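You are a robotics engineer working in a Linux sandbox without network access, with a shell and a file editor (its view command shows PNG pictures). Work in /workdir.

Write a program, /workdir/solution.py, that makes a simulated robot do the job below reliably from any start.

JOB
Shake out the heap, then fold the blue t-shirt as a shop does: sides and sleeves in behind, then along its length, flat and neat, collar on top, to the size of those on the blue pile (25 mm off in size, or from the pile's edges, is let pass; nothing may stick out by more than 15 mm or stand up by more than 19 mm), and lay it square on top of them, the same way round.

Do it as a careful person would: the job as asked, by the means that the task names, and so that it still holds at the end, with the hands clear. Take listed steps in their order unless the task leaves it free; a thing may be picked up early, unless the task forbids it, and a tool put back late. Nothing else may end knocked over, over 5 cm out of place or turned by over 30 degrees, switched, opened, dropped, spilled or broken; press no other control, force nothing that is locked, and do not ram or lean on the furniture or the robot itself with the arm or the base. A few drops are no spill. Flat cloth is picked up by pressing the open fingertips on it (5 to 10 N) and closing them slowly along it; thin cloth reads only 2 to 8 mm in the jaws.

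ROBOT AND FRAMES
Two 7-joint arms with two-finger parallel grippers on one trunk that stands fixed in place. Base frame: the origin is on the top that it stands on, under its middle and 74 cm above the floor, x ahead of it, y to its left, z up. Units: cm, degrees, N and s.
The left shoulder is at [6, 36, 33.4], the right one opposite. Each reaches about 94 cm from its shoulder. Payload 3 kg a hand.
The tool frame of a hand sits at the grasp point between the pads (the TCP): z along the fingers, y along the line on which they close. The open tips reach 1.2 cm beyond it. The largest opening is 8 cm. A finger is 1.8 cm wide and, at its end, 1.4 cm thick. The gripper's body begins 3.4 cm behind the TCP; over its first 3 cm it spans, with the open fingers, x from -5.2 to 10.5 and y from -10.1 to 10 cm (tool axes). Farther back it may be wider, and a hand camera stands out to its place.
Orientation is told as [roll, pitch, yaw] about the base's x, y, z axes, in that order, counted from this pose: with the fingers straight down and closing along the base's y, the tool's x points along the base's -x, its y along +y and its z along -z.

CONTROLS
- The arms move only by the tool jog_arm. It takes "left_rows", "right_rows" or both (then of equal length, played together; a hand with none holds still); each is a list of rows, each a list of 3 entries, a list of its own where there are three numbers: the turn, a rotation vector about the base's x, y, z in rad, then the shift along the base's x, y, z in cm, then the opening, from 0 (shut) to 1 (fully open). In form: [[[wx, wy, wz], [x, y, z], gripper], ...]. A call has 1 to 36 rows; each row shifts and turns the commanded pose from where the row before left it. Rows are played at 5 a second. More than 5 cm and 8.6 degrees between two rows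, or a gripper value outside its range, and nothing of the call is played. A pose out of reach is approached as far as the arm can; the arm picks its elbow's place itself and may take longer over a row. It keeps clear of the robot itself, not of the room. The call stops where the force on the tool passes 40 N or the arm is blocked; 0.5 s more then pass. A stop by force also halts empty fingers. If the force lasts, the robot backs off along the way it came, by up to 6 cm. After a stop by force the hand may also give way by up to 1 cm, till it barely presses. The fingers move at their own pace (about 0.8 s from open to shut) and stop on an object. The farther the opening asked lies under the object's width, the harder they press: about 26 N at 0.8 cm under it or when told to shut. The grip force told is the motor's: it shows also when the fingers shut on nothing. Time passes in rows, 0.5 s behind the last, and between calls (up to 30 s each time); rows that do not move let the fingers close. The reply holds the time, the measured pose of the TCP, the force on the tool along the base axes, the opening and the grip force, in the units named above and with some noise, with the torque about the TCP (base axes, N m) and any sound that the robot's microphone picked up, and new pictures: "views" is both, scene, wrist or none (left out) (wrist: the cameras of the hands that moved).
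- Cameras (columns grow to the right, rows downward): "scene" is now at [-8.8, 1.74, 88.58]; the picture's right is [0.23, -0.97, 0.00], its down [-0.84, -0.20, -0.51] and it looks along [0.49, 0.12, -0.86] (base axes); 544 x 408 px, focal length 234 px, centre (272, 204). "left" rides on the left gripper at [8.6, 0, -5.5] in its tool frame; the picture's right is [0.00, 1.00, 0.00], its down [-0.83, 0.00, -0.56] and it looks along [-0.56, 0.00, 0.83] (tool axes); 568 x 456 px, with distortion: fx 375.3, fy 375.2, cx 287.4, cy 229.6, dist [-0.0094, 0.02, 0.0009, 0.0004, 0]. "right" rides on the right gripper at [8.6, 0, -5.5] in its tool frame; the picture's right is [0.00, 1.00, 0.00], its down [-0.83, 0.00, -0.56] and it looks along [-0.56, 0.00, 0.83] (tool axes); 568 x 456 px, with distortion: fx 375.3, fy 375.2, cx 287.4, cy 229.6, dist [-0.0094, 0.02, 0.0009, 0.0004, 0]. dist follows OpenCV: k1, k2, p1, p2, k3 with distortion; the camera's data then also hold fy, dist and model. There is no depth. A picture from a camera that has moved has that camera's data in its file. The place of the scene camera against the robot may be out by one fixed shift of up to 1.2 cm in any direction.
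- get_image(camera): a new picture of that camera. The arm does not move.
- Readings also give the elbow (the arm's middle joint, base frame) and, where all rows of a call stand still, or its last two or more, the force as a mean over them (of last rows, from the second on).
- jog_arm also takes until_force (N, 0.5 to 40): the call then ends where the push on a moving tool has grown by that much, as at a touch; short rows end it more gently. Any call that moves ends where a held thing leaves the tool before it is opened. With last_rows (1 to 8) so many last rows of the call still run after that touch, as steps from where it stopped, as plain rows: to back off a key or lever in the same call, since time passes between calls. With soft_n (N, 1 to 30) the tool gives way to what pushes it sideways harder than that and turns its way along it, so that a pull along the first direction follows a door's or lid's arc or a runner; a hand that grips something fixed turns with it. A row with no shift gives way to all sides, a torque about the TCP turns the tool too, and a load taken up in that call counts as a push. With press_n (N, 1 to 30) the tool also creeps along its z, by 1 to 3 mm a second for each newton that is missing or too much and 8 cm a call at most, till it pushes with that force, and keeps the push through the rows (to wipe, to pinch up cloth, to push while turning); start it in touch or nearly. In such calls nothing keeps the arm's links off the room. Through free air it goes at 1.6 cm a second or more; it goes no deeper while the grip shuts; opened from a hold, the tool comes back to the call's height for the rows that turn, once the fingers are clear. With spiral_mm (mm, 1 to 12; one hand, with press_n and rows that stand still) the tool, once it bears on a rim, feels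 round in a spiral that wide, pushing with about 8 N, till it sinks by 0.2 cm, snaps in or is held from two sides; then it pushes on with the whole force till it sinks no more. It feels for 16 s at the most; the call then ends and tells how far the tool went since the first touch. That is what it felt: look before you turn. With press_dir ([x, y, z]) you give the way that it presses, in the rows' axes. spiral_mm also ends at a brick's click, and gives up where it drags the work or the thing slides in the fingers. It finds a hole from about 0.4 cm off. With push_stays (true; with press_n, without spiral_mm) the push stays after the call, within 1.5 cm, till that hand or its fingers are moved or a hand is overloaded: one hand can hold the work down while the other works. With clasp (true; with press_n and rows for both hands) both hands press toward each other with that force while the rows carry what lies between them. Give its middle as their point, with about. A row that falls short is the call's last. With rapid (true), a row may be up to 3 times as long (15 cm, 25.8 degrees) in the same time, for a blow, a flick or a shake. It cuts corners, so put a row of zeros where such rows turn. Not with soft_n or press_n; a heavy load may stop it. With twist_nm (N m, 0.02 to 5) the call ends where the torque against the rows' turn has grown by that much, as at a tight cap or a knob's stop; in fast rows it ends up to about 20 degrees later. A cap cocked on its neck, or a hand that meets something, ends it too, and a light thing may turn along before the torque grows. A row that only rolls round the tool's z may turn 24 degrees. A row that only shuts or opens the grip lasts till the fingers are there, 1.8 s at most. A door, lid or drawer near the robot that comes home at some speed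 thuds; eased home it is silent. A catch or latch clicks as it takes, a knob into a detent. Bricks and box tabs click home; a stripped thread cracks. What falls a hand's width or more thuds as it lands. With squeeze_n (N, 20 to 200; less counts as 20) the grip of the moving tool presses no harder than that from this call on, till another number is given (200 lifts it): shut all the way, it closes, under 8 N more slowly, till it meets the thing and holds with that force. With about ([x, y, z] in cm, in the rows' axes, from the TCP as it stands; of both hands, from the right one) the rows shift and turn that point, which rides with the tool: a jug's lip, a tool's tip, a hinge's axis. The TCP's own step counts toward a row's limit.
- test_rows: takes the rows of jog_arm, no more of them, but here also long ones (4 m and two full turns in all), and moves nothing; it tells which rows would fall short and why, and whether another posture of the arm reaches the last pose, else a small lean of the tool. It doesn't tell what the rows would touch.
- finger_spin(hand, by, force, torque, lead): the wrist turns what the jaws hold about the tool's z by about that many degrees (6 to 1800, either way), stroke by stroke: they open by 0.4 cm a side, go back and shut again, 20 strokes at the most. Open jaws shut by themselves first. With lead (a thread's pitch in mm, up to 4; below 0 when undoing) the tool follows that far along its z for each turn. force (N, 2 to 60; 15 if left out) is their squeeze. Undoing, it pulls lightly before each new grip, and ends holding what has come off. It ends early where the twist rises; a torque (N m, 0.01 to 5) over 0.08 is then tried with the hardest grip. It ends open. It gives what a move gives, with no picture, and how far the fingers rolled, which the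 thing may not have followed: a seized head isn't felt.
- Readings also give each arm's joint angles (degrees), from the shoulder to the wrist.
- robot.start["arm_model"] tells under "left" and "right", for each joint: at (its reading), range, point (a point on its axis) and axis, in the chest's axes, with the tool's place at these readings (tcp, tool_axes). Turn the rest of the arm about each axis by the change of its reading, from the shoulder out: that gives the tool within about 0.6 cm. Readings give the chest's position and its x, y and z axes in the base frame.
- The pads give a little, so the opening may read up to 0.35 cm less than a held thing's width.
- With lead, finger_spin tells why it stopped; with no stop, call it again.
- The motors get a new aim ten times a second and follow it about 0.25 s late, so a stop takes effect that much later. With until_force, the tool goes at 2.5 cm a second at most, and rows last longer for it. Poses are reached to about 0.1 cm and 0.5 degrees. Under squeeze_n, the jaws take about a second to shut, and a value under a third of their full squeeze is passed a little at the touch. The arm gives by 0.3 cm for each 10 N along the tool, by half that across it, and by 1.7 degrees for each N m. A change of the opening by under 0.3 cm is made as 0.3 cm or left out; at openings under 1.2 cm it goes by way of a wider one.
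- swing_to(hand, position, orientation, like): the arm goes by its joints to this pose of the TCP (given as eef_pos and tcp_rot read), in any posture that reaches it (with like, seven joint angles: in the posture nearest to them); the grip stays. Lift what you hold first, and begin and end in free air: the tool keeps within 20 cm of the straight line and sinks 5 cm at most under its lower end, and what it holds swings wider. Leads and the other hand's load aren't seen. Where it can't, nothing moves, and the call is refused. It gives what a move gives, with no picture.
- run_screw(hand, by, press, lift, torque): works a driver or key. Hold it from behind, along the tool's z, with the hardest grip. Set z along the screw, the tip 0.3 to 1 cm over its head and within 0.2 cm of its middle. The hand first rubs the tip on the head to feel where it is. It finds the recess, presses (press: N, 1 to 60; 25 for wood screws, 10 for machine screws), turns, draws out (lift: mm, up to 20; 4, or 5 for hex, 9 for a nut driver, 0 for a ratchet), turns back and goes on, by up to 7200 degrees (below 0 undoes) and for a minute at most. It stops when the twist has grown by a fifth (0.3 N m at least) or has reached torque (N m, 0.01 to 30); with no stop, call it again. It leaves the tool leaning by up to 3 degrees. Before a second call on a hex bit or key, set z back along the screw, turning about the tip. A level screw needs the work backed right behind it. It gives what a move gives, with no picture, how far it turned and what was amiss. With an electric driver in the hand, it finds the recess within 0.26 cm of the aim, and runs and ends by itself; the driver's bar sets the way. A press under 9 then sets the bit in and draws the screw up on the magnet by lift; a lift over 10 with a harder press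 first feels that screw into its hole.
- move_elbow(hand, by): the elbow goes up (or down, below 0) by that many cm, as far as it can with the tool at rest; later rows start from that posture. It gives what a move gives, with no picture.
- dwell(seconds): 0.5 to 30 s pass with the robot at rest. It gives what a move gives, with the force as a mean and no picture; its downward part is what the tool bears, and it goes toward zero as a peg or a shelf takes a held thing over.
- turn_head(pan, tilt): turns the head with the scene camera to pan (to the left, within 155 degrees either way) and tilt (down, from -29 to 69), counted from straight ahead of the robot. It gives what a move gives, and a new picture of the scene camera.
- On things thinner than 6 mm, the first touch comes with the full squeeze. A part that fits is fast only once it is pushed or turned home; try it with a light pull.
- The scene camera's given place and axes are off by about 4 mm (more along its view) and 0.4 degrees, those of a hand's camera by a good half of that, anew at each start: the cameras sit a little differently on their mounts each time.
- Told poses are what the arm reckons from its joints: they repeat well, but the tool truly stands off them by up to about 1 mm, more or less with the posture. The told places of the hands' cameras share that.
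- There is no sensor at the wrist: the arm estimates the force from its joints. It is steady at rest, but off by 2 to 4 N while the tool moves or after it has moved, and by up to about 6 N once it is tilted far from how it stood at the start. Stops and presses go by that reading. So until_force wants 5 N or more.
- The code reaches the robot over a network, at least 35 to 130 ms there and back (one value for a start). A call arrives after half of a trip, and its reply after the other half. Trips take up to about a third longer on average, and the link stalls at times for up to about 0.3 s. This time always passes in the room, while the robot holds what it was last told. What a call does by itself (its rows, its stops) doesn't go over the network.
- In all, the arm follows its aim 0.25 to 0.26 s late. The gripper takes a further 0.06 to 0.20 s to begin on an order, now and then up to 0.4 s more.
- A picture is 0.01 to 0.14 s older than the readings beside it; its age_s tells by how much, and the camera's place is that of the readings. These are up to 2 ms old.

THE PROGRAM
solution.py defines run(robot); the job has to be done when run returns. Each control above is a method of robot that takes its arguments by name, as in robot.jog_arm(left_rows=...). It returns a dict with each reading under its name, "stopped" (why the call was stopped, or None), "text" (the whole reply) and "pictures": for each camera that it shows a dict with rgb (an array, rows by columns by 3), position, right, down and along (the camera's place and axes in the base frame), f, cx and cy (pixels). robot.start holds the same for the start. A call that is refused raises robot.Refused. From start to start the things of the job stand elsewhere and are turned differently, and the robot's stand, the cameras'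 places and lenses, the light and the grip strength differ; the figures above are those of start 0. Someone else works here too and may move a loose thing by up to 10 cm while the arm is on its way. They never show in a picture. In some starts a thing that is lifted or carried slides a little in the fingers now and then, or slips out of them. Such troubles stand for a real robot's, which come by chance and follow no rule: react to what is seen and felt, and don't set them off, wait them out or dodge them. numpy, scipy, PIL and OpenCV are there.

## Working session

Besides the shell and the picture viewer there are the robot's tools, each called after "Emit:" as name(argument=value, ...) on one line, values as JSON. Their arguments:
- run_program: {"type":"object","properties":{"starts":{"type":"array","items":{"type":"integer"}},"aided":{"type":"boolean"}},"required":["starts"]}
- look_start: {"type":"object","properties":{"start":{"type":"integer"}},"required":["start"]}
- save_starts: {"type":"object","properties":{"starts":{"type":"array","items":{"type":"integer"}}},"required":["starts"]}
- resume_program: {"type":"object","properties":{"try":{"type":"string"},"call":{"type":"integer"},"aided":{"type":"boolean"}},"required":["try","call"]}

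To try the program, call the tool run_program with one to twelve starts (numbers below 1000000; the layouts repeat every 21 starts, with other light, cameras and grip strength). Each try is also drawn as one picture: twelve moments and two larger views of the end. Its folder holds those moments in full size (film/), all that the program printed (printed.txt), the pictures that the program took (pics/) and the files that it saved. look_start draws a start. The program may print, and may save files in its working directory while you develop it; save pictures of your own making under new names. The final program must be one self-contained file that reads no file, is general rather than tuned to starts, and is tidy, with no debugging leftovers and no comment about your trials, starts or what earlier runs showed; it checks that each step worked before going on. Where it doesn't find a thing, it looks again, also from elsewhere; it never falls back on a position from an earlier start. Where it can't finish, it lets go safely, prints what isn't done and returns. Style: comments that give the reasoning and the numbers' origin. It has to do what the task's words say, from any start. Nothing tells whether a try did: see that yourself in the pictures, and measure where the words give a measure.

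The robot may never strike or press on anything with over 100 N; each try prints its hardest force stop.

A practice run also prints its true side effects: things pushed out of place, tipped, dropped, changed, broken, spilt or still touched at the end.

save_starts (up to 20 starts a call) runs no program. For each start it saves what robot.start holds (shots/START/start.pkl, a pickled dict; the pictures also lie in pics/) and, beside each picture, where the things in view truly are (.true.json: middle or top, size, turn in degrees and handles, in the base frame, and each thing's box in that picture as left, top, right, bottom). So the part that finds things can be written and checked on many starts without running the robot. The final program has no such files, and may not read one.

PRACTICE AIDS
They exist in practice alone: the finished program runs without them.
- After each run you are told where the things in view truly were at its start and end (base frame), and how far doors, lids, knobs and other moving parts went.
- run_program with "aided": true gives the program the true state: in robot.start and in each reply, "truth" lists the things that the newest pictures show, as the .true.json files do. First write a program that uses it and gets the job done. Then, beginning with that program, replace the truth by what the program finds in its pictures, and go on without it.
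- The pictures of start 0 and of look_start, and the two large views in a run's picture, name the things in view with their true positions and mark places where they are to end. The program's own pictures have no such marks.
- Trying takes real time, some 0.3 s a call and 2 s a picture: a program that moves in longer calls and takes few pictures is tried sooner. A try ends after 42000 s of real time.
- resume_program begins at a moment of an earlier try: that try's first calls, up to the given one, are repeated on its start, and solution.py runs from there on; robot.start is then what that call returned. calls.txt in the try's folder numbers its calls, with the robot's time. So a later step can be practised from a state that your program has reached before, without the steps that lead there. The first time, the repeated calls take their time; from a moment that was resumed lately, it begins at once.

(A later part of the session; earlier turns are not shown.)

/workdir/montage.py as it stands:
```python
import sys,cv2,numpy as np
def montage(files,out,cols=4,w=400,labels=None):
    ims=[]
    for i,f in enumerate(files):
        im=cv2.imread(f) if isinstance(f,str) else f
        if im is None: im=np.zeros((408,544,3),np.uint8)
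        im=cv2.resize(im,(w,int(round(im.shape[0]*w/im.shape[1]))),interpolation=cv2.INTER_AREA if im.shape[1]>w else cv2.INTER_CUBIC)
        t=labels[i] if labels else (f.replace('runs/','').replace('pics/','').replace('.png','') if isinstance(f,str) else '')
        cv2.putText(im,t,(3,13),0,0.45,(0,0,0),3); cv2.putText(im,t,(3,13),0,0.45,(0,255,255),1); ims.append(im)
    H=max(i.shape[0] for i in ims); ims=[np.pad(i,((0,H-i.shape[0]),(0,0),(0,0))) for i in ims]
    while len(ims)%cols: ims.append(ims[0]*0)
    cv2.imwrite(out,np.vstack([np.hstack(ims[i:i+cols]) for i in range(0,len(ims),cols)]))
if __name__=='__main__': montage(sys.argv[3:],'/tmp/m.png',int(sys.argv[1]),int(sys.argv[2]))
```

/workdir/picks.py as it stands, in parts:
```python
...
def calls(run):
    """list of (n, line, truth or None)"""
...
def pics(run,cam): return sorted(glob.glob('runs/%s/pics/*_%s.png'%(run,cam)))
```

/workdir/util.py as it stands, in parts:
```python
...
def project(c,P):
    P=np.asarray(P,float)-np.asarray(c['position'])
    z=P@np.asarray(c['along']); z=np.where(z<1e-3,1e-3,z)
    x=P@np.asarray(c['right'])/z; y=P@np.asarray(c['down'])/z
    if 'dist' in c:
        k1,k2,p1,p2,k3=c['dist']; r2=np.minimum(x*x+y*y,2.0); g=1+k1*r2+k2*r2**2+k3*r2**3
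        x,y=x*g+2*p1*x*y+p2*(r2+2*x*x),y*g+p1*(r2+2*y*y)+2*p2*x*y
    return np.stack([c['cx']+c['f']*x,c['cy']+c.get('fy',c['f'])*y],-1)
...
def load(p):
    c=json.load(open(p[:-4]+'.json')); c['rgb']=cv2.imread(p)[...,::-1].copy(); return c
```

View /tmp/m.png

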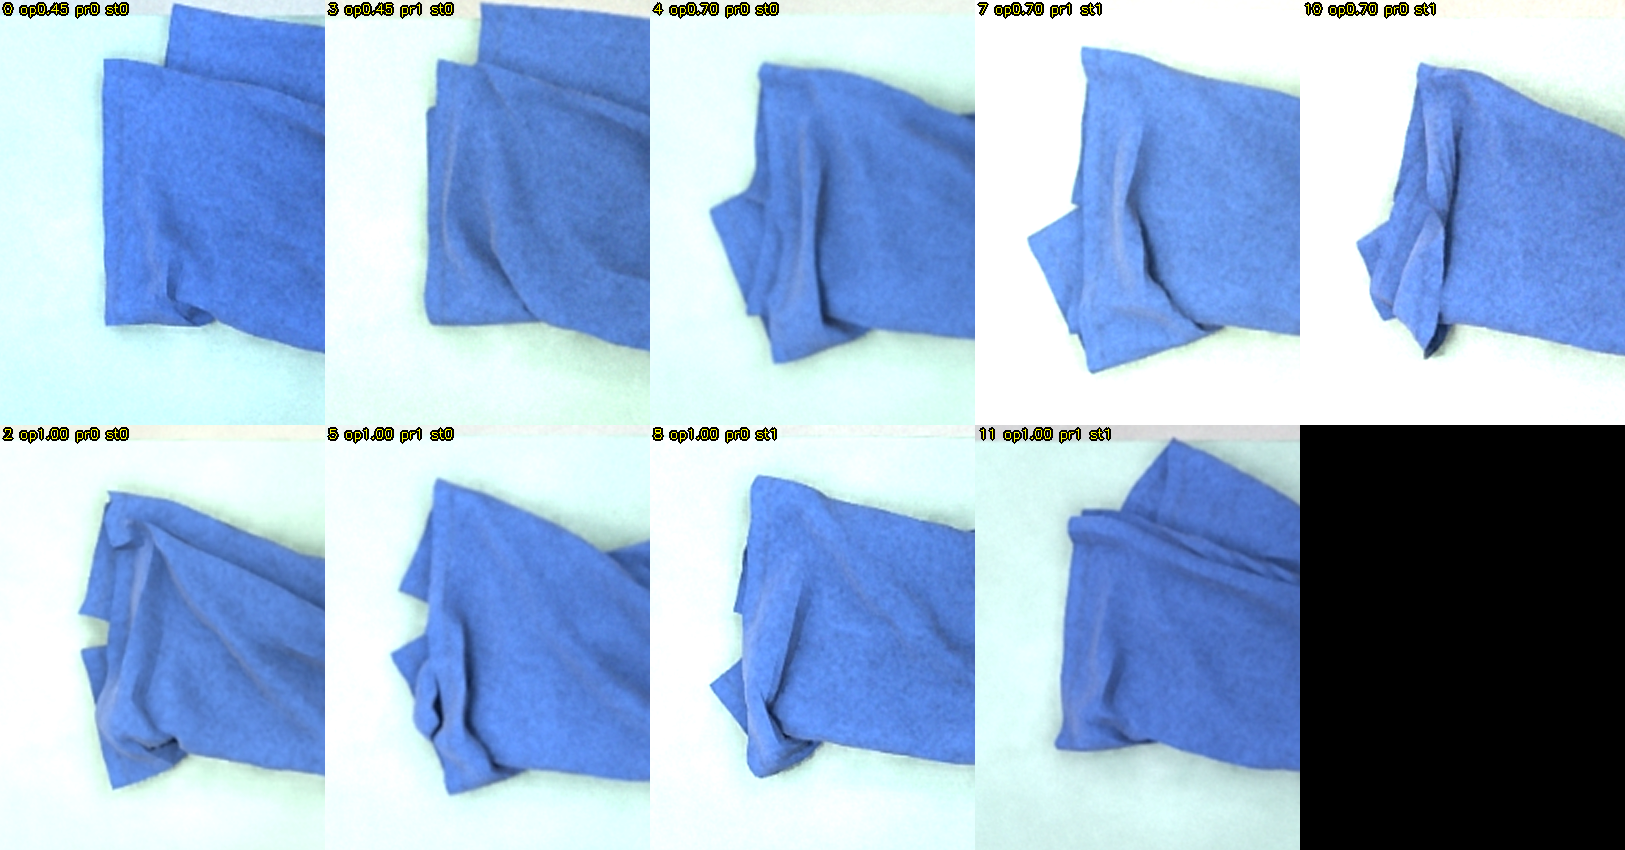

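```bash
cd /workdir && ./lg 006_start11 260 | head -60; echo; ./lg 006_start0 260 | head -50; cat shots/11/pics/000_scene.true.json | head -60
```

```text
1 jog_arm t=2.9 real=3 L [45.01,55.08,45.04] [0,34,0] 8.0 F [0.0,0.5,-0.3] R [45.02,-25.04,40.02] [0,0,90] 8.0 F [-0.3,0.0,-0.6] 
    {'name': 'folded blue t-shirt','centre': [32.3,62.8,3.7],'size': [28.6,37.2,2.0],'yaw': 78.0,'tilt': 0,'foot_top_z': [2.8,4.7]}
pile 32.536766052246094 62.477935791015625 27.685745239257812 35.386775970458984 -12.52880859375
2 jog_arm t=7.0 real=3 L [37.5,79.34,1.73] [0,-20,-102] 8.0 F [-0.4,0.3,0.8] R [45.02,-25.02,40.0] [0,0,90] 8.0 F [-0.4,0.1,-1.0] 
3 jog_arm t=10.0 real=4 L [36.18,73.41,1.93] [0,-20,-102] 8.0 F [-1.1,1.0,-0.8] R [45.03,-25.0,40.0] [0,0,90] 8.0 F [-0.4,0.1,-1.1] 
    {'name': 'shirt board','centre': [31.9,60.0,0.4],'size': [27.0,33.0,0.8],'yaw': 77.0,'tilt': 0,'foot_top_z': [0.0,0.8]}
    {'name': 'folded blue t-shirt','centre': [31.7,59.1,3.8],'size': [28.6,37.2,2.0],'yaw': 79.0,'tilt': 0,'foot_top_z': [2.7,4.8]}
    {'name': 'folded blue t-shirt','centre': [31.3,58.8,1.7],'size': [28.6,37.2,2.0],'yaw': 77.0,'tilt': 0,'foot_top_z': [0.4,2.9]}
time: 10.0
left_eef_pos: [36.18,73.41,1.93]
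left_tcp_rot: [0.0,-19.8,-102.5]
left_wrist_force: [-1.1,1.0,-0.8]
left_moment: [-0.12,-0.14,-0.02]
left_opening: 8.0
left_grasp_force: 0.0
left_joint angles: [-32.0,33.2,-19.9,124.5,27.8,45.8,-176.5]
left_elbow: [24.7,50.99,55.59]
right_eef_pos: [45.03,-25.0,40.0]
right_tcp_rot: [-0.2,-0.1,89.8]
right_wrist_force: [-0.4,0.1,-1.1]
right_moment: [0.01,-0.28,0.12]
right_opening: 8.0
right_grasp_force: 0.2
right_joint angles: [19.6,-27.7,-3.3,136.4,-1.6,71.0,-72.7]
right_elbow: [-0.82,-38.9,65.19]
left joints allow a turn about the tool's z of: [90.0,-320.0]
chest position: [-0.0,0.01,33.4]
chest axes: [[1.0,0.0,0.
4 jog_arm t=13.3 real=6 L [39.36,55.78,2.18] [0,-20,-91] 7.92 F [8.7,11.5,7.5] R [45.02,-25.01,40.0] [0,0,90] 8.0 F [-0.6,-0.2,-1.1] 
    {'name': 'shirt board','centre': [34.6,42.1,0.4],'size': [27.0,33.0,0.8],'yaw': 76.0,'tilt': 0,'foot_top_z': [0.0,0.8]}
    {'name': 'folded blue t-shirt','centre': [34.6,40.4,3.7],'size': [28.6,37.2,2.0],'yaw': 70.0,'tilt': 0,'foot_top_z': [2.7,4.7]}
    {'name': 'folded blue t-shirt','centre': [33.9,39.7,1.7],'size': [28.6,37.2,2.0],'yaw': 74.0,'tilt': 0,'foot_top_z': [0.4,2.9]}
5 jog_arm t=17.3 real=4 L [46.71,40.56,44.85] [2,34,2] 8.0 F [-1.1,-0.5,0.2] R [45.02,-25.01,40.0] [0,0,90] 8.0 F [0.9,1.5,-0.1] 
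    {'name': 'folded blue t-shirt','centre': [35.0,41.6,3.7],'size': [28.6,37.2,2.0],'yaw': 72.0,'tilt': 0,'foot_top_z': [2.8,4.7]}
    {'name': 'folded blue t-shirt','centre': [34.0,41.3,1.7],'size': [28.6,37.2,2.0],'yaw': 77.0,'tilt': 0,'foot_top_z': [0.4,3.0]}
6 jog_arm t=20.9 real=11 L [39.0,22.88,4.91] [0,20,-90] 8.0 F [0.3,0.7,0.3] R [45.04,-25.02,40.0] [0,0,90] 8.0 F [-0.4,1.2,-0.9] stopped in row 14 (left hand): the force on the tool passed its limit at 52 N (the readings are from after the stop); the commanded
7 jog_arm t=24.1 real=21 L [33.86,38.55,4.06] [1,20,-98] 8.0 F [0.7,-0.6,-0.2] R [45.04,-24.97,39.99] [0,0,90] 8.0 F [-0.6,1.3,-0.7] stopped in row 13 (left hand): the force on the tool passed its limit at 45 N (the readings are from after the stop); the comma
    {'name': 'folded blue t-shirt','centre': [31.0,53.3,1.7],'size': [28.6,37.2,2.0],'yaw': 78.0,'tilt': 0,'foot_top_z': [0.4,3.0]}
    {'name': 'shirt board','centre': [32.3,53.0,0.4],'size': [27.0,33.0,0.8],'yaw': 75.0,'tilt': 0,'foot_top_z': [0.0,0.8]}
    {'name': 'folded blue t-shirt','centre': [31.4,55.6,3.7],'size': [28.6,37.2,2.0],'yaw': 77.0,'tilt': 0,'foot_top_z': [2.8,4.7]}
   posture left room -25.8 -> -23.7 by 32
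8 move_elbow t=25.0 real=1 L [33.9,38.49,4.09] [1,20,-98] 8.0 F [0.2,-1.0,0.0] R [45.04,-24.97,39.99] [0,0,90] 8.0 F [-0.7,1.2,-0.7] 
9 jog_arm t=26.1 real=2 L [31.76,42.17,4.09] [1,20,-101] 8.0 F [0.6,-1.4,-0.7] R [45.02,-24.98,40.0] [0,0,90] 8.0 F [0.0,0.2,0.2] stopped in row 3 (left hand): the force on the tool passed its limit at 62 N (the readings are from after the stop); the commanded
    {'name': 'folded blue t-shirt','centre': [29.6,56.9,1.7],'size': [28.6,37.2,2.0],'yaw': 75.0,'tilt': 0,'foot_top_z': [0.4,3.0]}
    {'name': 'shirt board','centre': [30.8,56.7,0.4],'size': [27.0,33.0,0.8],'yaw': 72.0,'tilt': 0,'foot_top_z': [0.0,0.8]}
    {'name': 'folded blue t-shirt','centre': [30.1,59.4,3.7],'size': [28.6,37.2,2.0],'yaw': 75.0,'tilt': 0,'foot_top_z': [2.8,4.7]}

1 jog_arm t=3.5 real=3 L [45.08,54.99,44.98] [0,34,0] 8.0 F [-0.5,3.9,1.8] R [45.04,-25.06,39.95] [0,0,90] 8.0 F [1.5,2.4,-1.8] 
    {'name': 'folded blue t-shirt','centre': [35.1,60.3,3.7],'size': [28.6,37.2,2.0],'yaw': 92.0,'tilt': 0,'foot_top_z': [2.8,4.7]}
    {'name': 'folded blue t-shirt','centre': [34.5,59.8,1.7],'size': [28.6,37.2,2.0],'yaw': 89.0,'tilt': 0,'foot_top_z': [0.4,3.0]}
pile 35.15813446044922 59.77708053588867 35.08005142211914 27.648733139038086 1.1017061471939087
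2 jog_arm t=7.3 real=3 L [35.98,77.39,1.77] [0,-20,-89] 8.0 F [1.0,1.6,0.6] R [45.04,-25.02,39.94] [0,0,90] 8.0 F [1.2,2.0,-1.2] 
3 jog_arm t=10.4 real=5 L [36.08,71.27,2.01] [0,-20,-89] 8.0 F [0.7,4.5,-0.7] R [45.04,-25.02,39.94] [0,0,90] 8.0 F [1.0,1.9,-1.3] 
    {'name': 'shirt board','centre': [35.5,57.5,0.4],'size': [27.0,33.0,0.8],'yaw': 91.0,'tilt': 0,'foot_top_z': [0.0,0.8]}
    {'name': 'folded blue t-shirt','centre': [35.6,56.3,3.7],'size': [28.6,37.2,2.0],'yaw': 94.0,'tilt': 0,'foot_top_z': [2.7,4.7]}
    {'name': 'folded blue t-shirt','centre': [35.3,55.7,1.7],'size': [28.6,37.2,2.0],'yaw': 91.0,'tilt': 0,'foot_top_z': [0.4,2.9]}
time: 10.4
left_eef_pos: [36.08,71.27,2.01]
left_tcp_rot: [0.0,-19.6,-88.7]
left_wrist_force: [0.7,4.5,-0.7]
left_moment: [-0.24,0.03,0.01]
left_opening: 8.0
left_grasp_force: 0.2
left_joint angles: [-24.4,32.2,-26.1,128.9,39.9,44.6,-171.8]
left_elbow: [25.6,48.91,56.19]
right_eef_pos: [45.04,-25.02,39.94]
right_tcp_rot: [0.1,0.2,90.1]
right_wrist_force: [1.0,1.9,-1.3]
right_moment: [-0.28,0.21,0.0]
right_opening: 8.0
right_grasp_force: 0.1
right_joint angles: [20.0,-27.5,-3.6,136.2,-2.0,71.3,-72.6]
right_elbow: [-0.6,-39.01,65.2]
left joints allow a turn about the tool's z of: [100.0,-310.0]
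chest position: [0.02,0.01,33.38]
chest axes: [[1.0,0.0,0.0],[
4 jog_arm t=13.2 real=5 L [39.08,55.6,2.0] [0,-20,-90] 8.0 F [1.0,5.5,4.6] R [45.04,-25.03,39.94] [0,0,90] 8.0 F [1.1,2.0,-1.3] 
    {'name': 'shirt board','centre': [38.2,41.8,0.4],'size': [27.0,33.0,0.8],'yaw': 90.0,'tilt': 0,'foot_top_z': [0.0,0.8]}
    {'name': 'folded blue t-shirt','centre': [38.3,40.6,3.7],'size': [28.6,37.2,2.0],'yaw': 92.0,'tilt': 0,'foot_top_z': [2.7,4.7]}
    {'name': 'folded blue t-shirt','centre': [37.9,40.1,1.7],'size': [28.6,37.2,2.0],'yaw': 90.0,'tilt': 0,'foot_top_z': [0.4,2.9]}
5 jog_arm t=18.0 real=4 L [47.02,40.96,44.83] [0,34,0] 8.0 F [1.0,2.6,0.5] R [45.04,-25.02,39.94] [0,0,90] 8.0 F [0.3,1.0,-1.1] 
    {'name': 'folded blue t-shirt','centre': [38.3,40.6,3.7],'size': [28.6,37.2,2.0],'yaw': 92.0,'tilt': 0,'foot_top_z': [2.8,4.7]}
    {'name': 'folded blue t-shirt','centre': [37.9,40.1,1.7],'size': [28.6,37.2,2.0],'yaw': 90.0,'tilt': 0,'foot_top_z': [0.4,3.0]}
6 jog_arm t=21.5 real=9 L [38.88,23.01,1.96] [0,20,-90] 8.0 F [0.6,1.4,2.9] R [45.05,-25.03,39.94] [0,0,90] 8.0 F [0.4,1.5,-0.6] 
7 jog_arm t=25.1 real=25 L [36.75,45.35,2.01] [0,20,-89] 8.0 F [2.1,-2.3,3.3] R [45.04,-25.01,39.94] [0,0,90] 8.0 F [0.4,1.5,-0.6] 
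    {'name': 'shirt board','centre': [36.5,59.1,0.4],'size': [27.0,33.0,0.8],'yaw': 91.0,'tilt': 0,'foot_top_z': [0.0,0.8]}
    {'name': 'folded blue t-shirt','centre': [36.0,60.7,1.7],'size': [28.6,37.2,2.0],'yaw': 90.0,'tilt': 0,'foot_top_z': [0.4,2.9]}
    {'name': 'folded blue t-shirt','centre': [36.5,61.1,3.7],'size': [28.6,37.2,2.0],'yaw': 92.0,'tilt': 0,'foot_top_z': [2.7,4.7]}
8 jog_arm t=28.7 real=3 L [44.98,54.9,45.01] [0,34,0] 8.0 F [0.4,2.1,0.8] R [45.06,-25.04,39.94] [0,0,90] 8.0 F [1.4,1.2,-0.7] 
    {'name': 'folded blue t-shirt','centre': [36.5,61.1,3.7],'size': [28.6,37.2,2.0],'yaw': 92.0,'tilt': 0,'foot_top_z': [2.8,4.7]}
    {'name': 'folded blue t-shirt','centre': [36.0,60.7,1.7],'size': [28.6,37.2,2.0],'yaw': 90.0,'tilt': 0,'foot_top_z': [0.4,3.0]}
{"time_s": 0.0, "things": [{"name": "blue t-shirt", "centre": [43.8, 10.8, 4.4], "corners": [[50.8, 19.9, 0.3], [29.2, 17.4, 0.7], [36.6, -0.1, 1.0], [51.3, 4.5, 6.1]], "top_z": 14.4, "own_corners": [[42.9, 20.2, 0.4], [45.6, 9.8, 0.2], [31.2, 18.9, 1.2], [49.7, 17.7, 0.1]], "lies_open": 0.12, "neck": [40.6, -0.1, 0.5], "box": [250, 175, 296, 227]}]}
```

```bash
cd /workdir && python3 montage.py 4 400 runs/006_start11/pics/*_scene.png runs/006_start11/pics/*_left.png; for s in $(seq 0 19); do python3 -c "
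import json,sys
T=json.load(open('shots/$s/pics/000_scene.true.json'))
T=T if isinstance(T,list) else T.get('things',T)
print($s,[(t['name'][:12],t.get('middle'),t.get('turn')) for t in T if 'own_corners' not in t])"; done
```

```text
0 []
1 []
2 []
3 []
4 []
5 []
6 []
7 []
8 []
9 []
10 []
11 []
12 []
13 []
14 []
15 []
16 []
17 []
18 []
19 []
```

View /tmp/m.png

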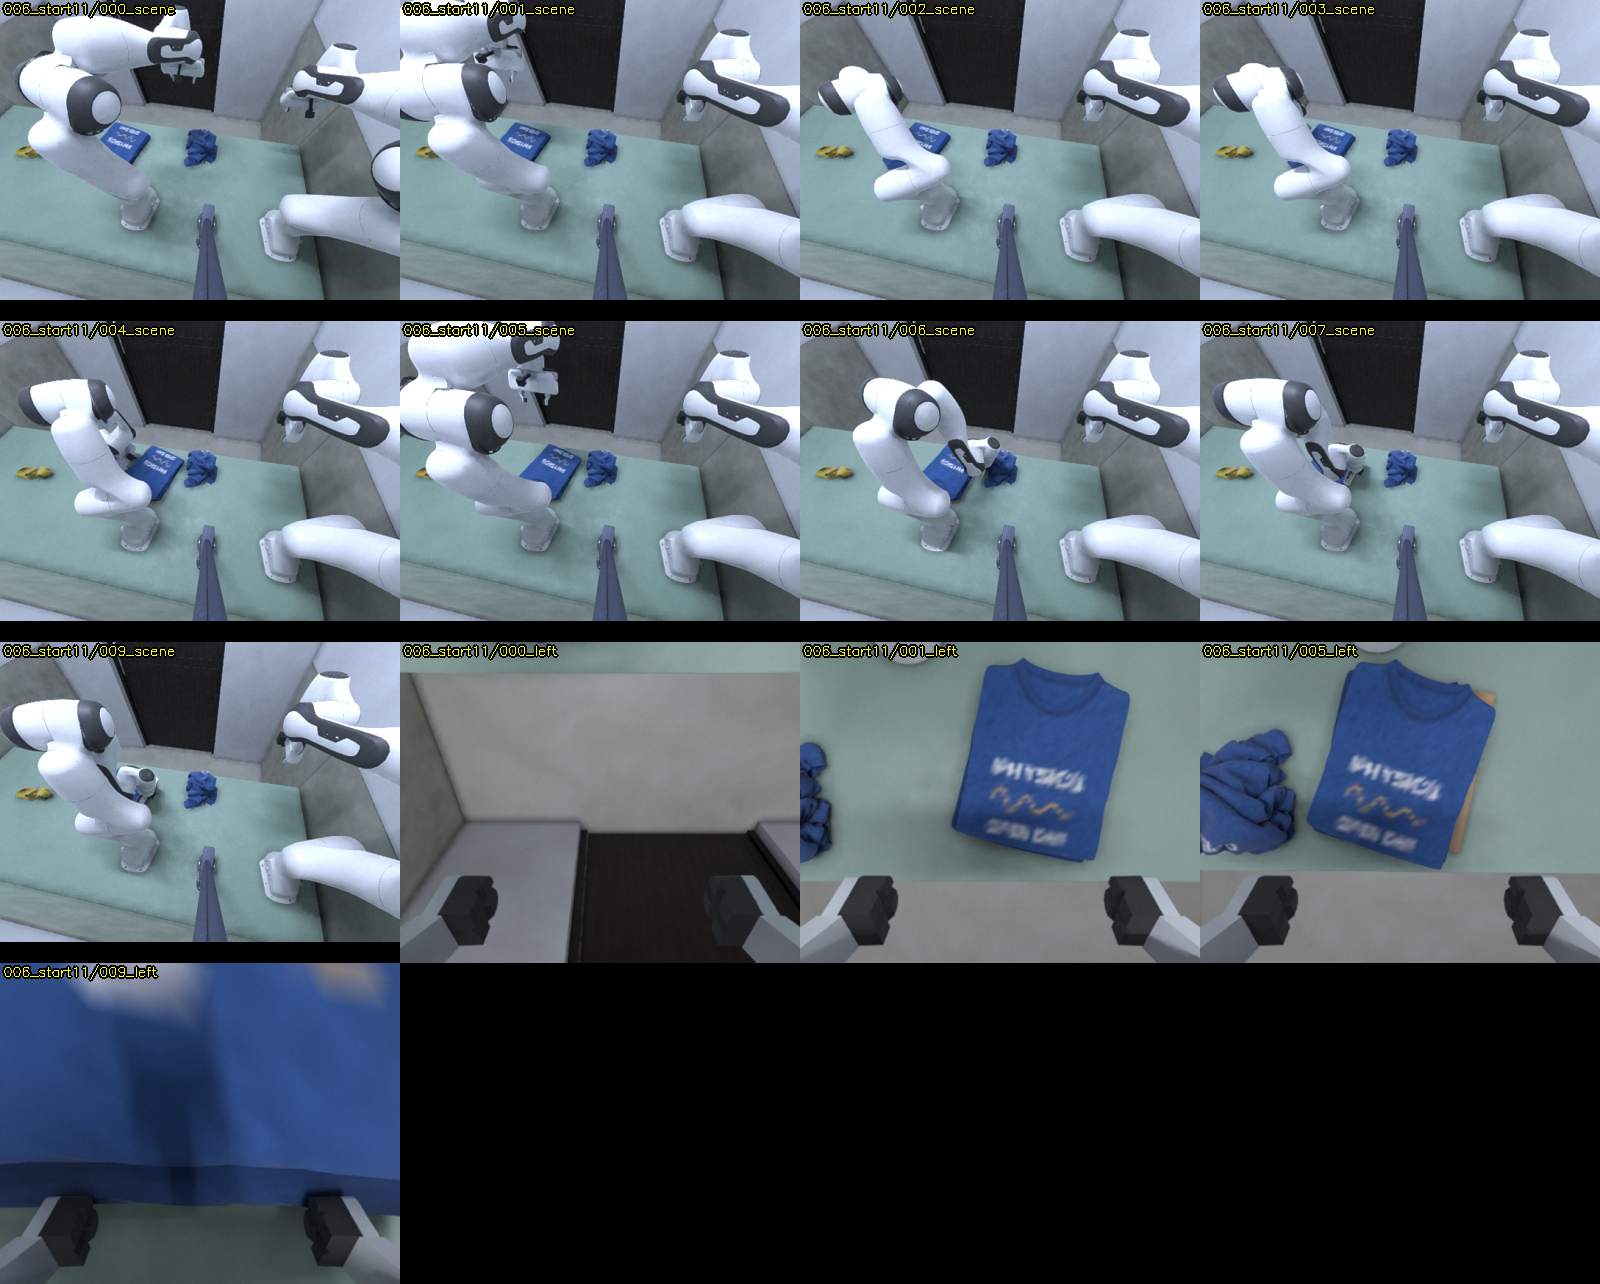

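```bash
cd /workdir && cat > hang.py <<'EOF'
import sys,re,glob,json
from util import *; from picks import *; from montage import montage
def front(c,x,res=0.3,yr=(-50,46),zr=(-5,80)):
    Z,Y=np.meshgrid(np.arange(zr[1],zr[0],-res),np.arange(yr[1],yr[0],-res),indexing='ij')
    uv=project(c,np.stack([Y*0+x,Y,Z],-1)).astype(np.float32)
    return cv2.remap(np.ascontiguousarray(c['rgb'][...,::-1]),uv[...,0],uv[...,1],cv2.INTER_CUBIC)
def holds(r):
    """scene pictures taken with both hands high and closed, after a shake"""
    out=[]; lines=open('runs/%s/log.txt'%r).read().split('\n')
    for f in pics(r,'scene'):
        j=json.load(open(f[:-4]+'.json')); out.append((f,j))
    return out
if __name__=='__main__':
    print(json.load(open('runs/010_start8/pics/019_scene.json')))
EOF
python3 hang.py; python3 montage.py 4 400 runs/010_start{1,6,9,8}/pics/0{17,18,19,20}_scene.png 2>&1 | tail -1; ls runs/010_start{1,6,9}/pics/*scene.png | tr '\n' ' '; for s in 1 6 9; do cat runs/010_start$s/printed.txt; done
```

```text
{'position': [-8.03, -0.01, 89.16], 'right': [-0.0016, -1.0, 0.0], 'down': [-0.8198, 0.0013, -0.5727], 'along': [0.5727, -0.0009, -0.8198], 'f': 237.4, 'cx': 272.0, 'cy': 204.0, 'age_s': 0.045}
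[ WARN:0@0.060] global loadsave.cpp:275 findDecoder imread_('runs/010_start8/pics/020_scene.png'): can't open/read file: check file path/integrity
runs/010_start1/pics/000_scene.png runs/010_start1/pics/001_scene.png runs/010_start1/pics/011_scene.png runs/010_start1/pics/012_scene.png runs/010_start1/pics/015_scene.png runs/010_start1/pics/018_scene.png runs/010_start1/pics/020_scene.png runs/010_start1/pics/022_scene.png runs/010_start1/pics/023_scene.png runs/010_start1/pics/026_scene.png runs/010_start1/pics/028_scene.png runs/010_start1/pics/030_scene.png runs/010_start1/pics/032_scene.png runs/010_start1/pics/034_scene.png runs/010_start1/pics/039_scene.png runs/010_start1/pics/040_scene.png runs/010_start1/pics/041_scene.png runs/010_start1/pics/042_scene.png runs/010_start1/pics/045_scene.png runs/010_start1/pics/051_scene.png runs/010_start1/pics/052_scene.png runs/010_start1/pics/053_scene.png runs/010_start1/pics/054_scene.png runs/010_start1/pics/055_scene.png runs/010_start1/pics/057_scene.png runs/010_start6/pics/000_scene.png runs/010_start6/pics/001_scene.png runs/010_start6/pics/011_scene.png runs/010_start6/pics/012_scene.png runs/010_start6/pics/015_scene.png runs/010_start6/pics/019_scene.png runs/010_start6/pics/021_scene.png runs/010_start6/pics/023_scene.png runs/010_start6/pics/024_scene.png runs/010_start6/pics/027_scene.png runs/010_start6/pics/029_scene.png runs/010_start6/pics/031_scene.png runs/010_start6/pics/033_scene.png runs/010_start6/pics/035_scene.png runs/010_start6/pics/041_scene.png runs/010_start6/pics/042_scene.png runs/010_start6/pics/043_scene.png runs/010_start6/pics/044_scene.png runs/010_start6/pics/046_scene.png runs/010_start6/pics/052_scene.png runs/010_start6/pics/053_scene.png runs/010_start6/pics/054_scene.png runs/010_start6/pics/055_scene.png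 runs/010_start6/pics/056_scene.png runs/010_start6/pics/058_scene.png runs/010_start9/pics/000_scene.png runs/010_start9/pics/001_scene.png runs/010_start9/pics/011_scene.png runs/010_start9/pics/012_scene.png runs/010_start9/pics/015_scene.png runs/010_start9/pics/019_scene.png runs/010_start9/pics/021_scene.png runs/010_start9/pics/023_scene.png runs/010_start9/pics/024_scene.png runs/010_start9/pics/027_scene.png runs/010_start9/pics/029_scene.png runs/010_start9/pics/031_scene.png runs/010_start9/pics/033_scene.png runs/010_start9/pics/035_scene.png runs/010_start9/pics/039_scene.png runs/010_start9/pics/040_scene.png runs/010_start9/pics/041_scene.png runs/010_start9/pics/042_scene.png runs/010_start9/pics/044_scene.png runs/010_start9/pics/050_scene.png runs/010_start9/pics/051_scene.png runs/010_start9/pics/052_scene.png runs/010_start9/pics/053_scene.png runs/010_start9/pics/054_scene.png runs/010_start9/pics/056_scene.png variant 0 6 0.7 0
first [53.  3.] 62
tail [41.  -4.5] -85
  held {'left': (3, 0.2), 'right': (2, 2.1)} t 25.8
diagonal span 65.2
  held {'left': (3, 0.1), 'right': (2, 2.2)} t 36.1
apex [20.5  17.75] [52.9 28.2  8.8]
  held {'left': (3, 0.3), 'right': (0, 4.4)} t 50.2
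side span 48.2
  held {'left': (3, 0.2), 'right': (0, 4.8)} t 58.5
print 0.000
seam [-0.13 56.72] rms 0.41
line [ 51.64119378 -35.21088062] [46.24020369 18.79902037] length 54.3
line pinch 0.7 0.59 0.57
strip y -39.8 25.8 x at [(32.0, 52.25), (31.25, 49.25), (30.5, 48.75), (30.25, 56.25), (30.5, 52.75)]
middle pinch 0.69 0.42 w 19.8
variant 0 0 0.45 1
first [53.25  2.25] 60
tail [38.5  -5.25] -77
  held {'left': (3, 2.1), 'right': (2, 1.4)} t 26.5
diagonal span 67.7
  held {'left': (3, 2.2), 'right': (2, 1.3)} t 37.2
apex [20. 20.] [53.  30.8  7.4]
  held {'left': (3, 2.3), 'right': (0, 5.4)} t 51.4
side span 47.6
  held {'left': (3, 2.2), 'right': (0, 6.9)} t 59.8
print 0.001
seam [-0.18 57.21] rms 0.51
line [ 51.86066573 -35.23893343] [46.3903687  19.46403687] length 55.0
line pinch 0.45 0.57 0.27
strip y -39.5 26.0 x at [(32.5, 49.5), (31.0, 51.75), (30.5, 53.25), (30.5, 56.25), (31.5, 55.75)]
middle pinch 0.34 0.19 w 21.5
variant 0 6 0.45 1
first [53.   2.5] 55
tail [48.5 -0.5] -111
  held {'left': (3, 1.4), 'right': (2, 1.3)} t 25.4
diagonal span 68.5
  held {'left': (3, 1.4), 'right': (2, 1.3)} t 36.7
apex [21.  16.5] [53.1 29.   7.8]
  held {'left': (3, 1.4), 'right': (0, 6.0)} t 55.1
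side span 47.4
  held {'left': (3, 1.4), 'right': (0, 7.6)} t 63.7
print 0.003
seam [-0.11 56.38] rms 0.30
line [ 51.31899906 -34.71810009] [46.32642481 15.20764248] length 50.2
line pinch 0.45 0.32 0.48
strip y -40.5 23.5 x at [(33.75, 54.0), (32.25, 50.75), (31.75, 56.0), (31.25, 55.75), (31.25, 52.75)]
middle pinch 0.25 0.71 w 21.5
```

```bash
cd /workdir && cat > /tmp/h.py <<'EOF'
import sys; sys.path.insert(0,'/workdir')
from hang import *
ims=[];lab=[]
for s in range(12):
    P=pics('010_start%d'%s,'scene')
    for k,x in ((5,46),(10,48)):
        if k<len(P): ims.append(np.clip(front(load(P[k]),x,res=0.36)*1.3,0,255).astype(np.uint8)); lab.append('%d %s'%(s,P[k][-13:-10]))
montage(ims,'/tmp/m.png',6,267,lab)
EOF
python3 /tmp/h.py
```

```text
(no output)
```

View /tmp/m.png

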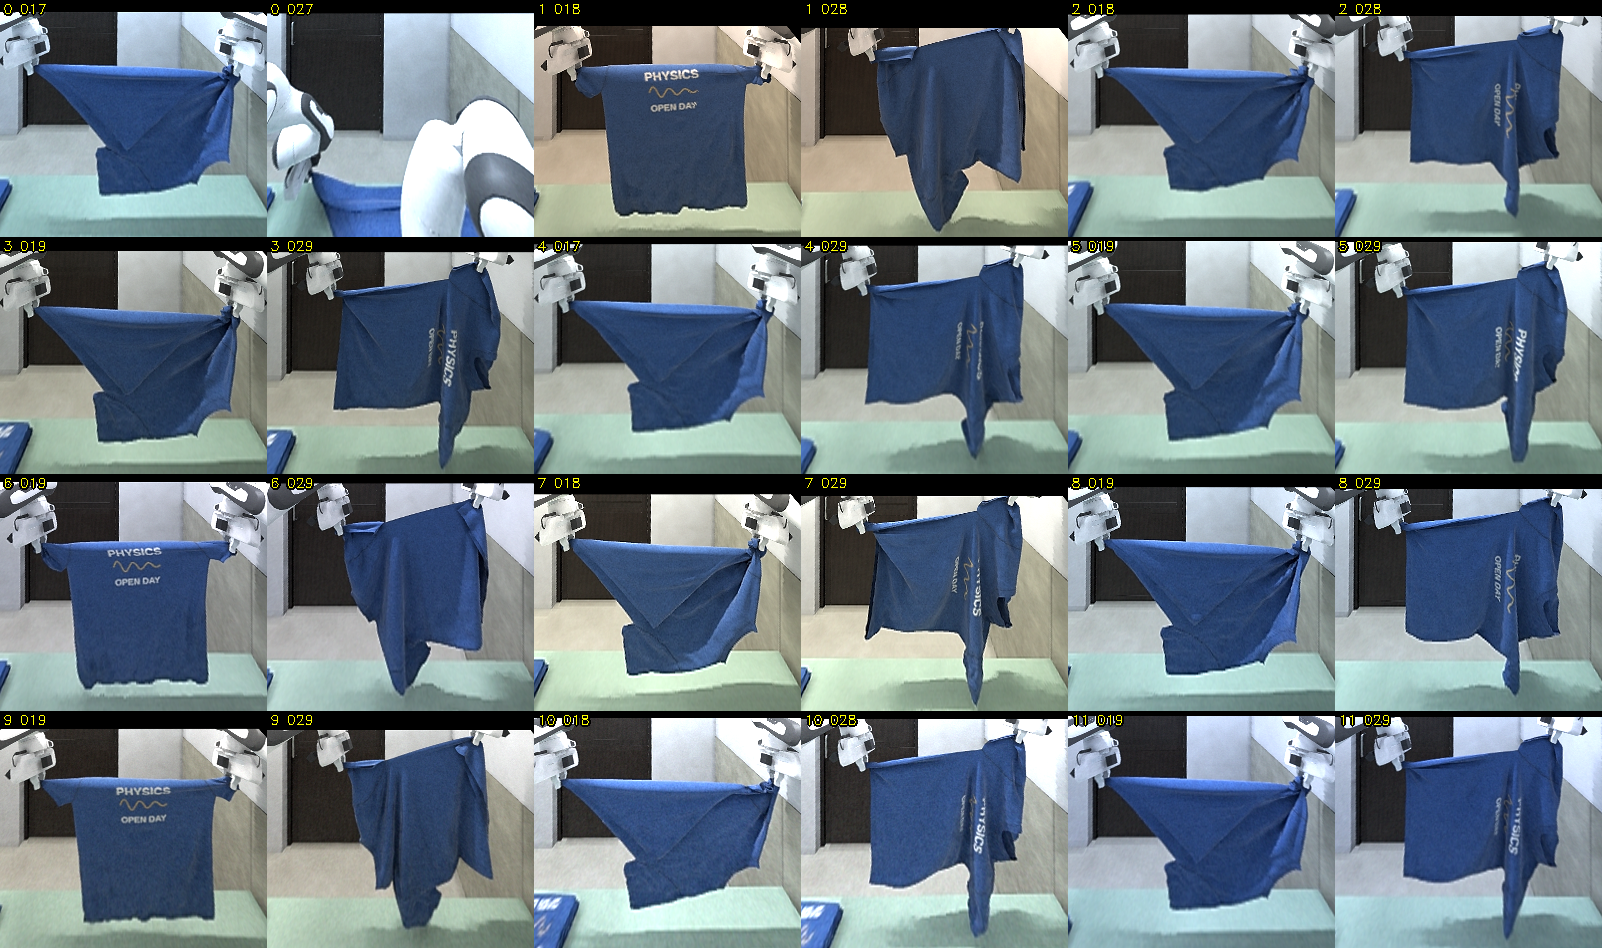

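```bash
cd /workdir && cat > /tmp/h2.py <<'EOF'
import sys; sys.path.insert(0,'/workdir')
from hang import *
from scipy import ndimage as ndi
def blue(rgb):
    f=cv2.GaussianBlur(rgb.astype(np.float32),(0,0),0.8); r,g,b=f[...,0],f[...,1],f[...,2]
    m=((b-r)/(b+r+12)>0.27)&((b-g)/(b+g+12)>0.12)
    return ndi.binary_fill_holes(m)
def feats(c,L,R):
    u=np.linspace(0,1,101); d=np.arange(-4,80,0.5)
    P=L+(R-L)*u[None,:,None]-d[:,None,None]*np.array([0,0,1.])
    uv=project(c,P).astype(np.float32); get=lambda a:cv2.remap(a.astype(np.float32),uv[...,0],uv[...,1],cv2.INTER_LINEAR)
    m=ndi.binary_fill_holes(ndi.binary_closing(blue(c['rgb']),iterations=2))
    f=c['rgb'].astype(np.float32); pale=(f[...,0]+4)/(f[...,2]+4)
    M=get(m)>0.5; l,n=ndi.label(M); M=l==1+np.argmax(ndi.sum(M,l,range(1,n+1)))
    depth=np.array([d[M[:,k]].max() if M[:,k].any() else 0 for k in range(101)])
    inner=M&(get(ndi.binary_erosion(m,iterations=4))>0.5); p=get(cv2.GaussianBlur(pale,(0,0),0.7))[inner]
    return depth,np.median(p),[np.mean(p>np.median(p)+t) for t in (0.1,0.15,0.2,0.3)]
for run in sorted(glob.glob('/workdir/runs/0[01][079]_*')):
    r=run.split('/')[-1]; C=calls(r)
    for f in pics(r,'scene'):
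        n=int(f[-13:-10]); c=None
        # picture numbers lag the calls by the pictures taken; match by geometry instead
    txt=open(run+'/log.txt').read().split('\n')
    H=[]
    for i,l in enumerate(txt):
        m=re.search(r"held \{'left': \((\d), ([\d.]+)\), 'right': \((\d), ([\d.]+)\)",l)
        if m:
            j=i
            while not re.match(r'\d+ ',txt[j]): j-=1
            a=re.search(r'L \[([^]]*)\].*R \[([^]]*)\]',txt[j]); L,R=[np.array(eval(x)) for x in a.groups()]
            if min(L[2],R[2])>45: H.append((L,R,'R%s L%s'%(m.group(3),m.group(1)),m.group(4),m.group(2)))
    if not r.startswith('010'): continue
    P=pics(r,'scene')
    for (L,R,name,a,b_),k in zip(H,(5,10)):
        if r=='010_start0' and k==10: k=9
        c=load(P[k]); depth,med,sh=feats(c,L,R)
        print(r,name,'span %.0f'%(L[1]-R[1]),depth[5::10].astype(int),'max %d at %d'%(depth.max(),depth.argmax()),'%.2f'%med,np.round(sh,3))
EOF
python3 /tmp/h2.py | sort -k2,3; python3 montage.py 3 500 runs/010_start{1,6,9}/pics/02[34]_right.png
```

```text
010_start1 R0 L3 span 46 [16 26 27 12 39 38 36 26 46 49] max 50 at 97 0.54 [0. 0. 0. 0.]
010_start6 R0 L3 span 45 [17 30 34 51 63 59 52 47 49 52] max 63 at 45 0.42 [0.029 0.001 0.    0.   ]
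010_start9 R0 L3 span 45 [ 4 27 34 43 52 61 59 55 47 42] max 61 at 49 0.48 [0.027 0.    0.    0.   ]
010_start0 R2 L0 span 74 [ 1  8 16 43 43 43 41 39 33 31] max 43 at 35 0.38 [0. 0. 0. 0.]
010_start10 R2 L0 span 75 [ 3 10 18 44 42 40 39 37 30 22] max 44 at 34 0.44 [0. 0. 0. 0.]
010_start11 R2 L0 span 69 [ 3  9 18 44 44 44 43 41 39 31] max 44 at 36 0.37 [0. 0. 0. 0.]
010_start2 R2 L0 span 73 [ 1  7 15 40 41 40 40 38 32 30] max 42 at 47 0.43 [0.001 0.    0.    0.   ]
010_start3 R2 L0 span 69 [ 5 11 19 46 46 45 45 44 40 35] max 46 at 34 0.46 [0.009 0.    0.    0.   ]
010_start4 R2 L0 span 69 [ 2  8 16 42 42 41 41 39 35 31] max 42 at 33 0.43 [0.001 0.    0.    0.   ]
010_start5 R2 L0 span 68 [ 4 11 18 46 45 44 44 42 40 33] max 46 at 35 0.43 [0.003 0.    0.    0.   ]
010_start7 R2 L0 span 66 [ 5 13 20 44 44 44 43 41 34 29] max 45 at 30 0.49 [0.003 0.    0.    0.   ]
010_start8 R2 L0 span 68 [ 2  9 19 45 45 43 43 41 38 33] max 45 at 32 0.40 [0.002 0.    0.    0.   ]
010_start1 R2 L3 span 62 [ 8 13 19 20 21 21 17 28 16  0] max 29 at 74 0.56 [0.152 0.141 0.129 0.101]
010_start6 R2 L3 span 65 [ 7 15 50 48 48 48 47 47 48  4] max 50 at 24 0.44 [0.057 0.049 0.042 0.024]
010_start9 R2 L3 span 66 [ 4  6 48 47 47 48 47 46 46  4] max 48 at 25 0.49 [0.066 0.058 0.05  0.034]
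010_start0 R3 L0 span 53 [64 76 79 79 79 79 79 79 79 79] max 79 at 17 0.38 [0. 0. 0. 0.]
010_start10 R3 L0 span 53 [41 43 44 44 41 39 40 67 42 42] max 67 at 73 0.43 [0.079 0.047 0.036 0.018]
010_start11 R3 L0 span 52 [39 41 43 43 42 42 42 67 51 43] max 68 at 72 0.38 [0.074 0.046 0.035 0.013]
010_start2 R3 L0 span 53 [ 1 38 39 41 42 43 46 63 46 46] max 64 at 76 0.43 [0.049 0.038 0.034 0.023]
010_start3 R3 L0 span 50 [41 41 43 43 44 42 45 67 51 48] max 69 at 76 0.46 [0.005 0.    0.    0.   ]
010_start4 R3 L0 span 51 [38 40 41 41 40 40 44 64 48 47] max 65 at 73 0.44 [0.066 0.044 0.035 0.017]
010_start5 R3 L0 span 50 [39 41 43 44 44 45 44 57 66 44] max 67 at 81 0.43 [0.096 0.063 0.05  0.031]
010_start7 R3 L0 span 50 [36 36 37 37 40 41 44 67 41 41] max 67 at 75 0.49 [0.06  0.038 0.03  0.018]
010_start8 R3 L0 span 52 [37 40 42 42 43 43 49 64 47 48] max 66 at 78 0.40 [0.041 0.032 0.027 0.015]
```

View /tmp/m.png

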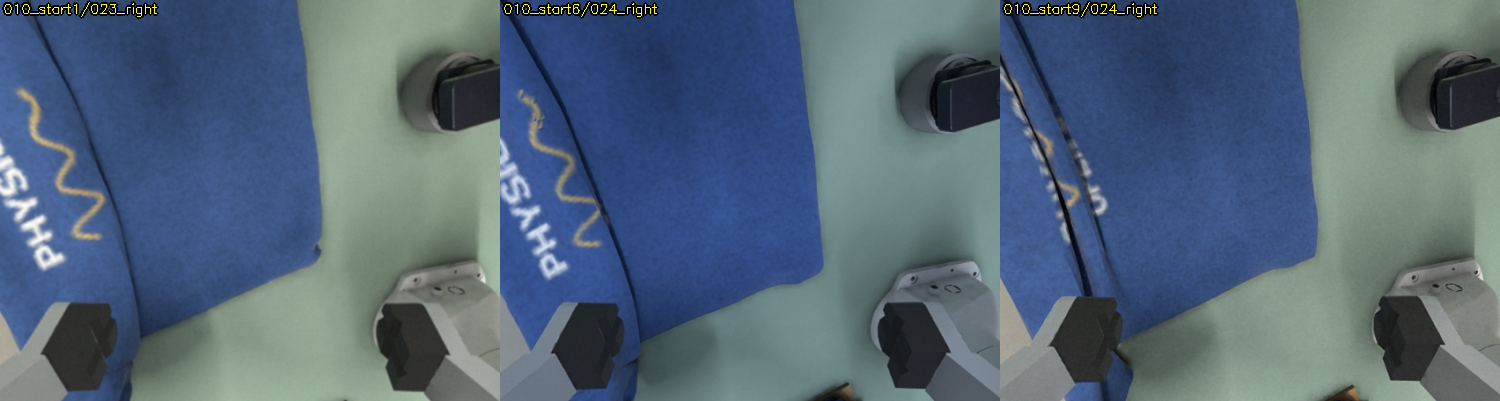

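```bash
cd /workdir && cat > /tmp/c.py <<'EOF'
import sys; sys.path.insert(0,'/workdir')
from hang import *
from scipy import ndimage as ndi
def blueness(rgb):
    f=np.log(cv2.GaussianBlur(rgb.astype(np.float32),(0,0),0.8)+8)
    return f[...,2]-0.5*(f[...,0]+f[...,1])
def blue(rgb):
    s=blueness(rgb); rest=np.median(s[s<np.percentile(s,5)+0.35]); seed=s>rest+0.4
    return s>(np.median(s[seed])+rest)/2,rest,np.median(s[seed])
ims=[];lab=[]
for s in range(20):
    c=load('/workdir/shots/%d/pics/000_scene.png'%s); m,a,b=blue(c['rgb']); print('start',s,'%.2f %.2f'%(a,b),m.mean().round(3))
for s in (0,1,3,7,9,11):
    P=pics('010_start%d'%s,'scene'); L=pics('010_start%d'%s,'left')
    for f in (P[5],P[10],P[13],L[3]):
        c=load(f); m,a,b=blue(c['rgb']); print(f,'%.2f %.2f'%(a,b))
        im=c['rgb'][...,::-1].copy(); im[m^ndi.binary_erosion(m)]=(0,0,255); ims.append(im); lab.append(f[5:])
montage(ims,'/tmp/m.png',4,400,lab)
EOF
python3 /tmp/c.py
```

```text
start 0 0.11 0.72 0.022
start 1 -0.15 0.46 0.026
start 2 0.01 0.60 0.016
start 3 -0.04 0.57 0.023
start 4 0.00 0.60 0.018
start 5 0.01 0.60 0.015
start 6 0.04 0.64 0.013
start 7 -0.07 0.53 0.026
start 8 0.08 0.68 0.022
start 9 -0.04 0.56 0.023
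start 10 0.03 0.62 0.019
start 11 0.13 0.72 0.015
start 12 0.02 0.62 0.018
start 13 0.07 0.66 0.012
start 14 0.02 0.63 0.03
start 15 0.02 0.62 0.029
start 16 -0.01 0.58 0.025
start 17 -0.04 0.55 0.016
start 18 -0.03 0.58 0.03
start 19 0.01 0.61 0.022
runs/010_start0/pics/017_scene.png 0.12 0.71
runs/010_start0/pics/027_scene.png 0.12 0.72
runs/010_start0/pics/033_scene.png 0.11 0.71
runs/010_start0/pics/035_left.png 0.11 0.73
runs/010_start1/pics/018_scene.png -0.14 0.42
runs/010_start1/pics/028_scene.png -0.15 0.45
runs/010_start1/pics/034_scene.png -0.13 0.46
runs/010_start1/pics/034_left.png -0.08 0.55
runs/010_start3/pics/019_scene.png -0.03 0.56
runs/010_start3/pics/029_scene.png -0.03 0.56
runs/010_start3/pics/035_scene.png -0.02 0.57
runs/010_start3/pics/035_left.png -0.01 0.61
runs/010_start7/pics/018_scene.png -0.06 0.52
runs/010_start7/pics/029_scene.png -0.07 0.52
runs/010_start7/pics/035_scene.png -0.05 0.52
runs/010_start7/pics/035_left.png -0.05 0.57
runs/010_start9/pics/019_scene.png -0.03 0.52
runs/010_start9/pics/029_scene.png -0.04 0.55
runs/010_start9/pics/035_scene.png -0.02 0.56
runs/010_start9/pics/035_left.png 0.08 0.70
runs/010_start11/pics/019_scene.png 0.14 0.73
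runs/010_start11/pics/029_scene.png 0.14 0.73
runs/010_start11/pics/035_scene.png 0.14 0.73
runs/010_start11/pics/035_left.png 0.05 0.67
```

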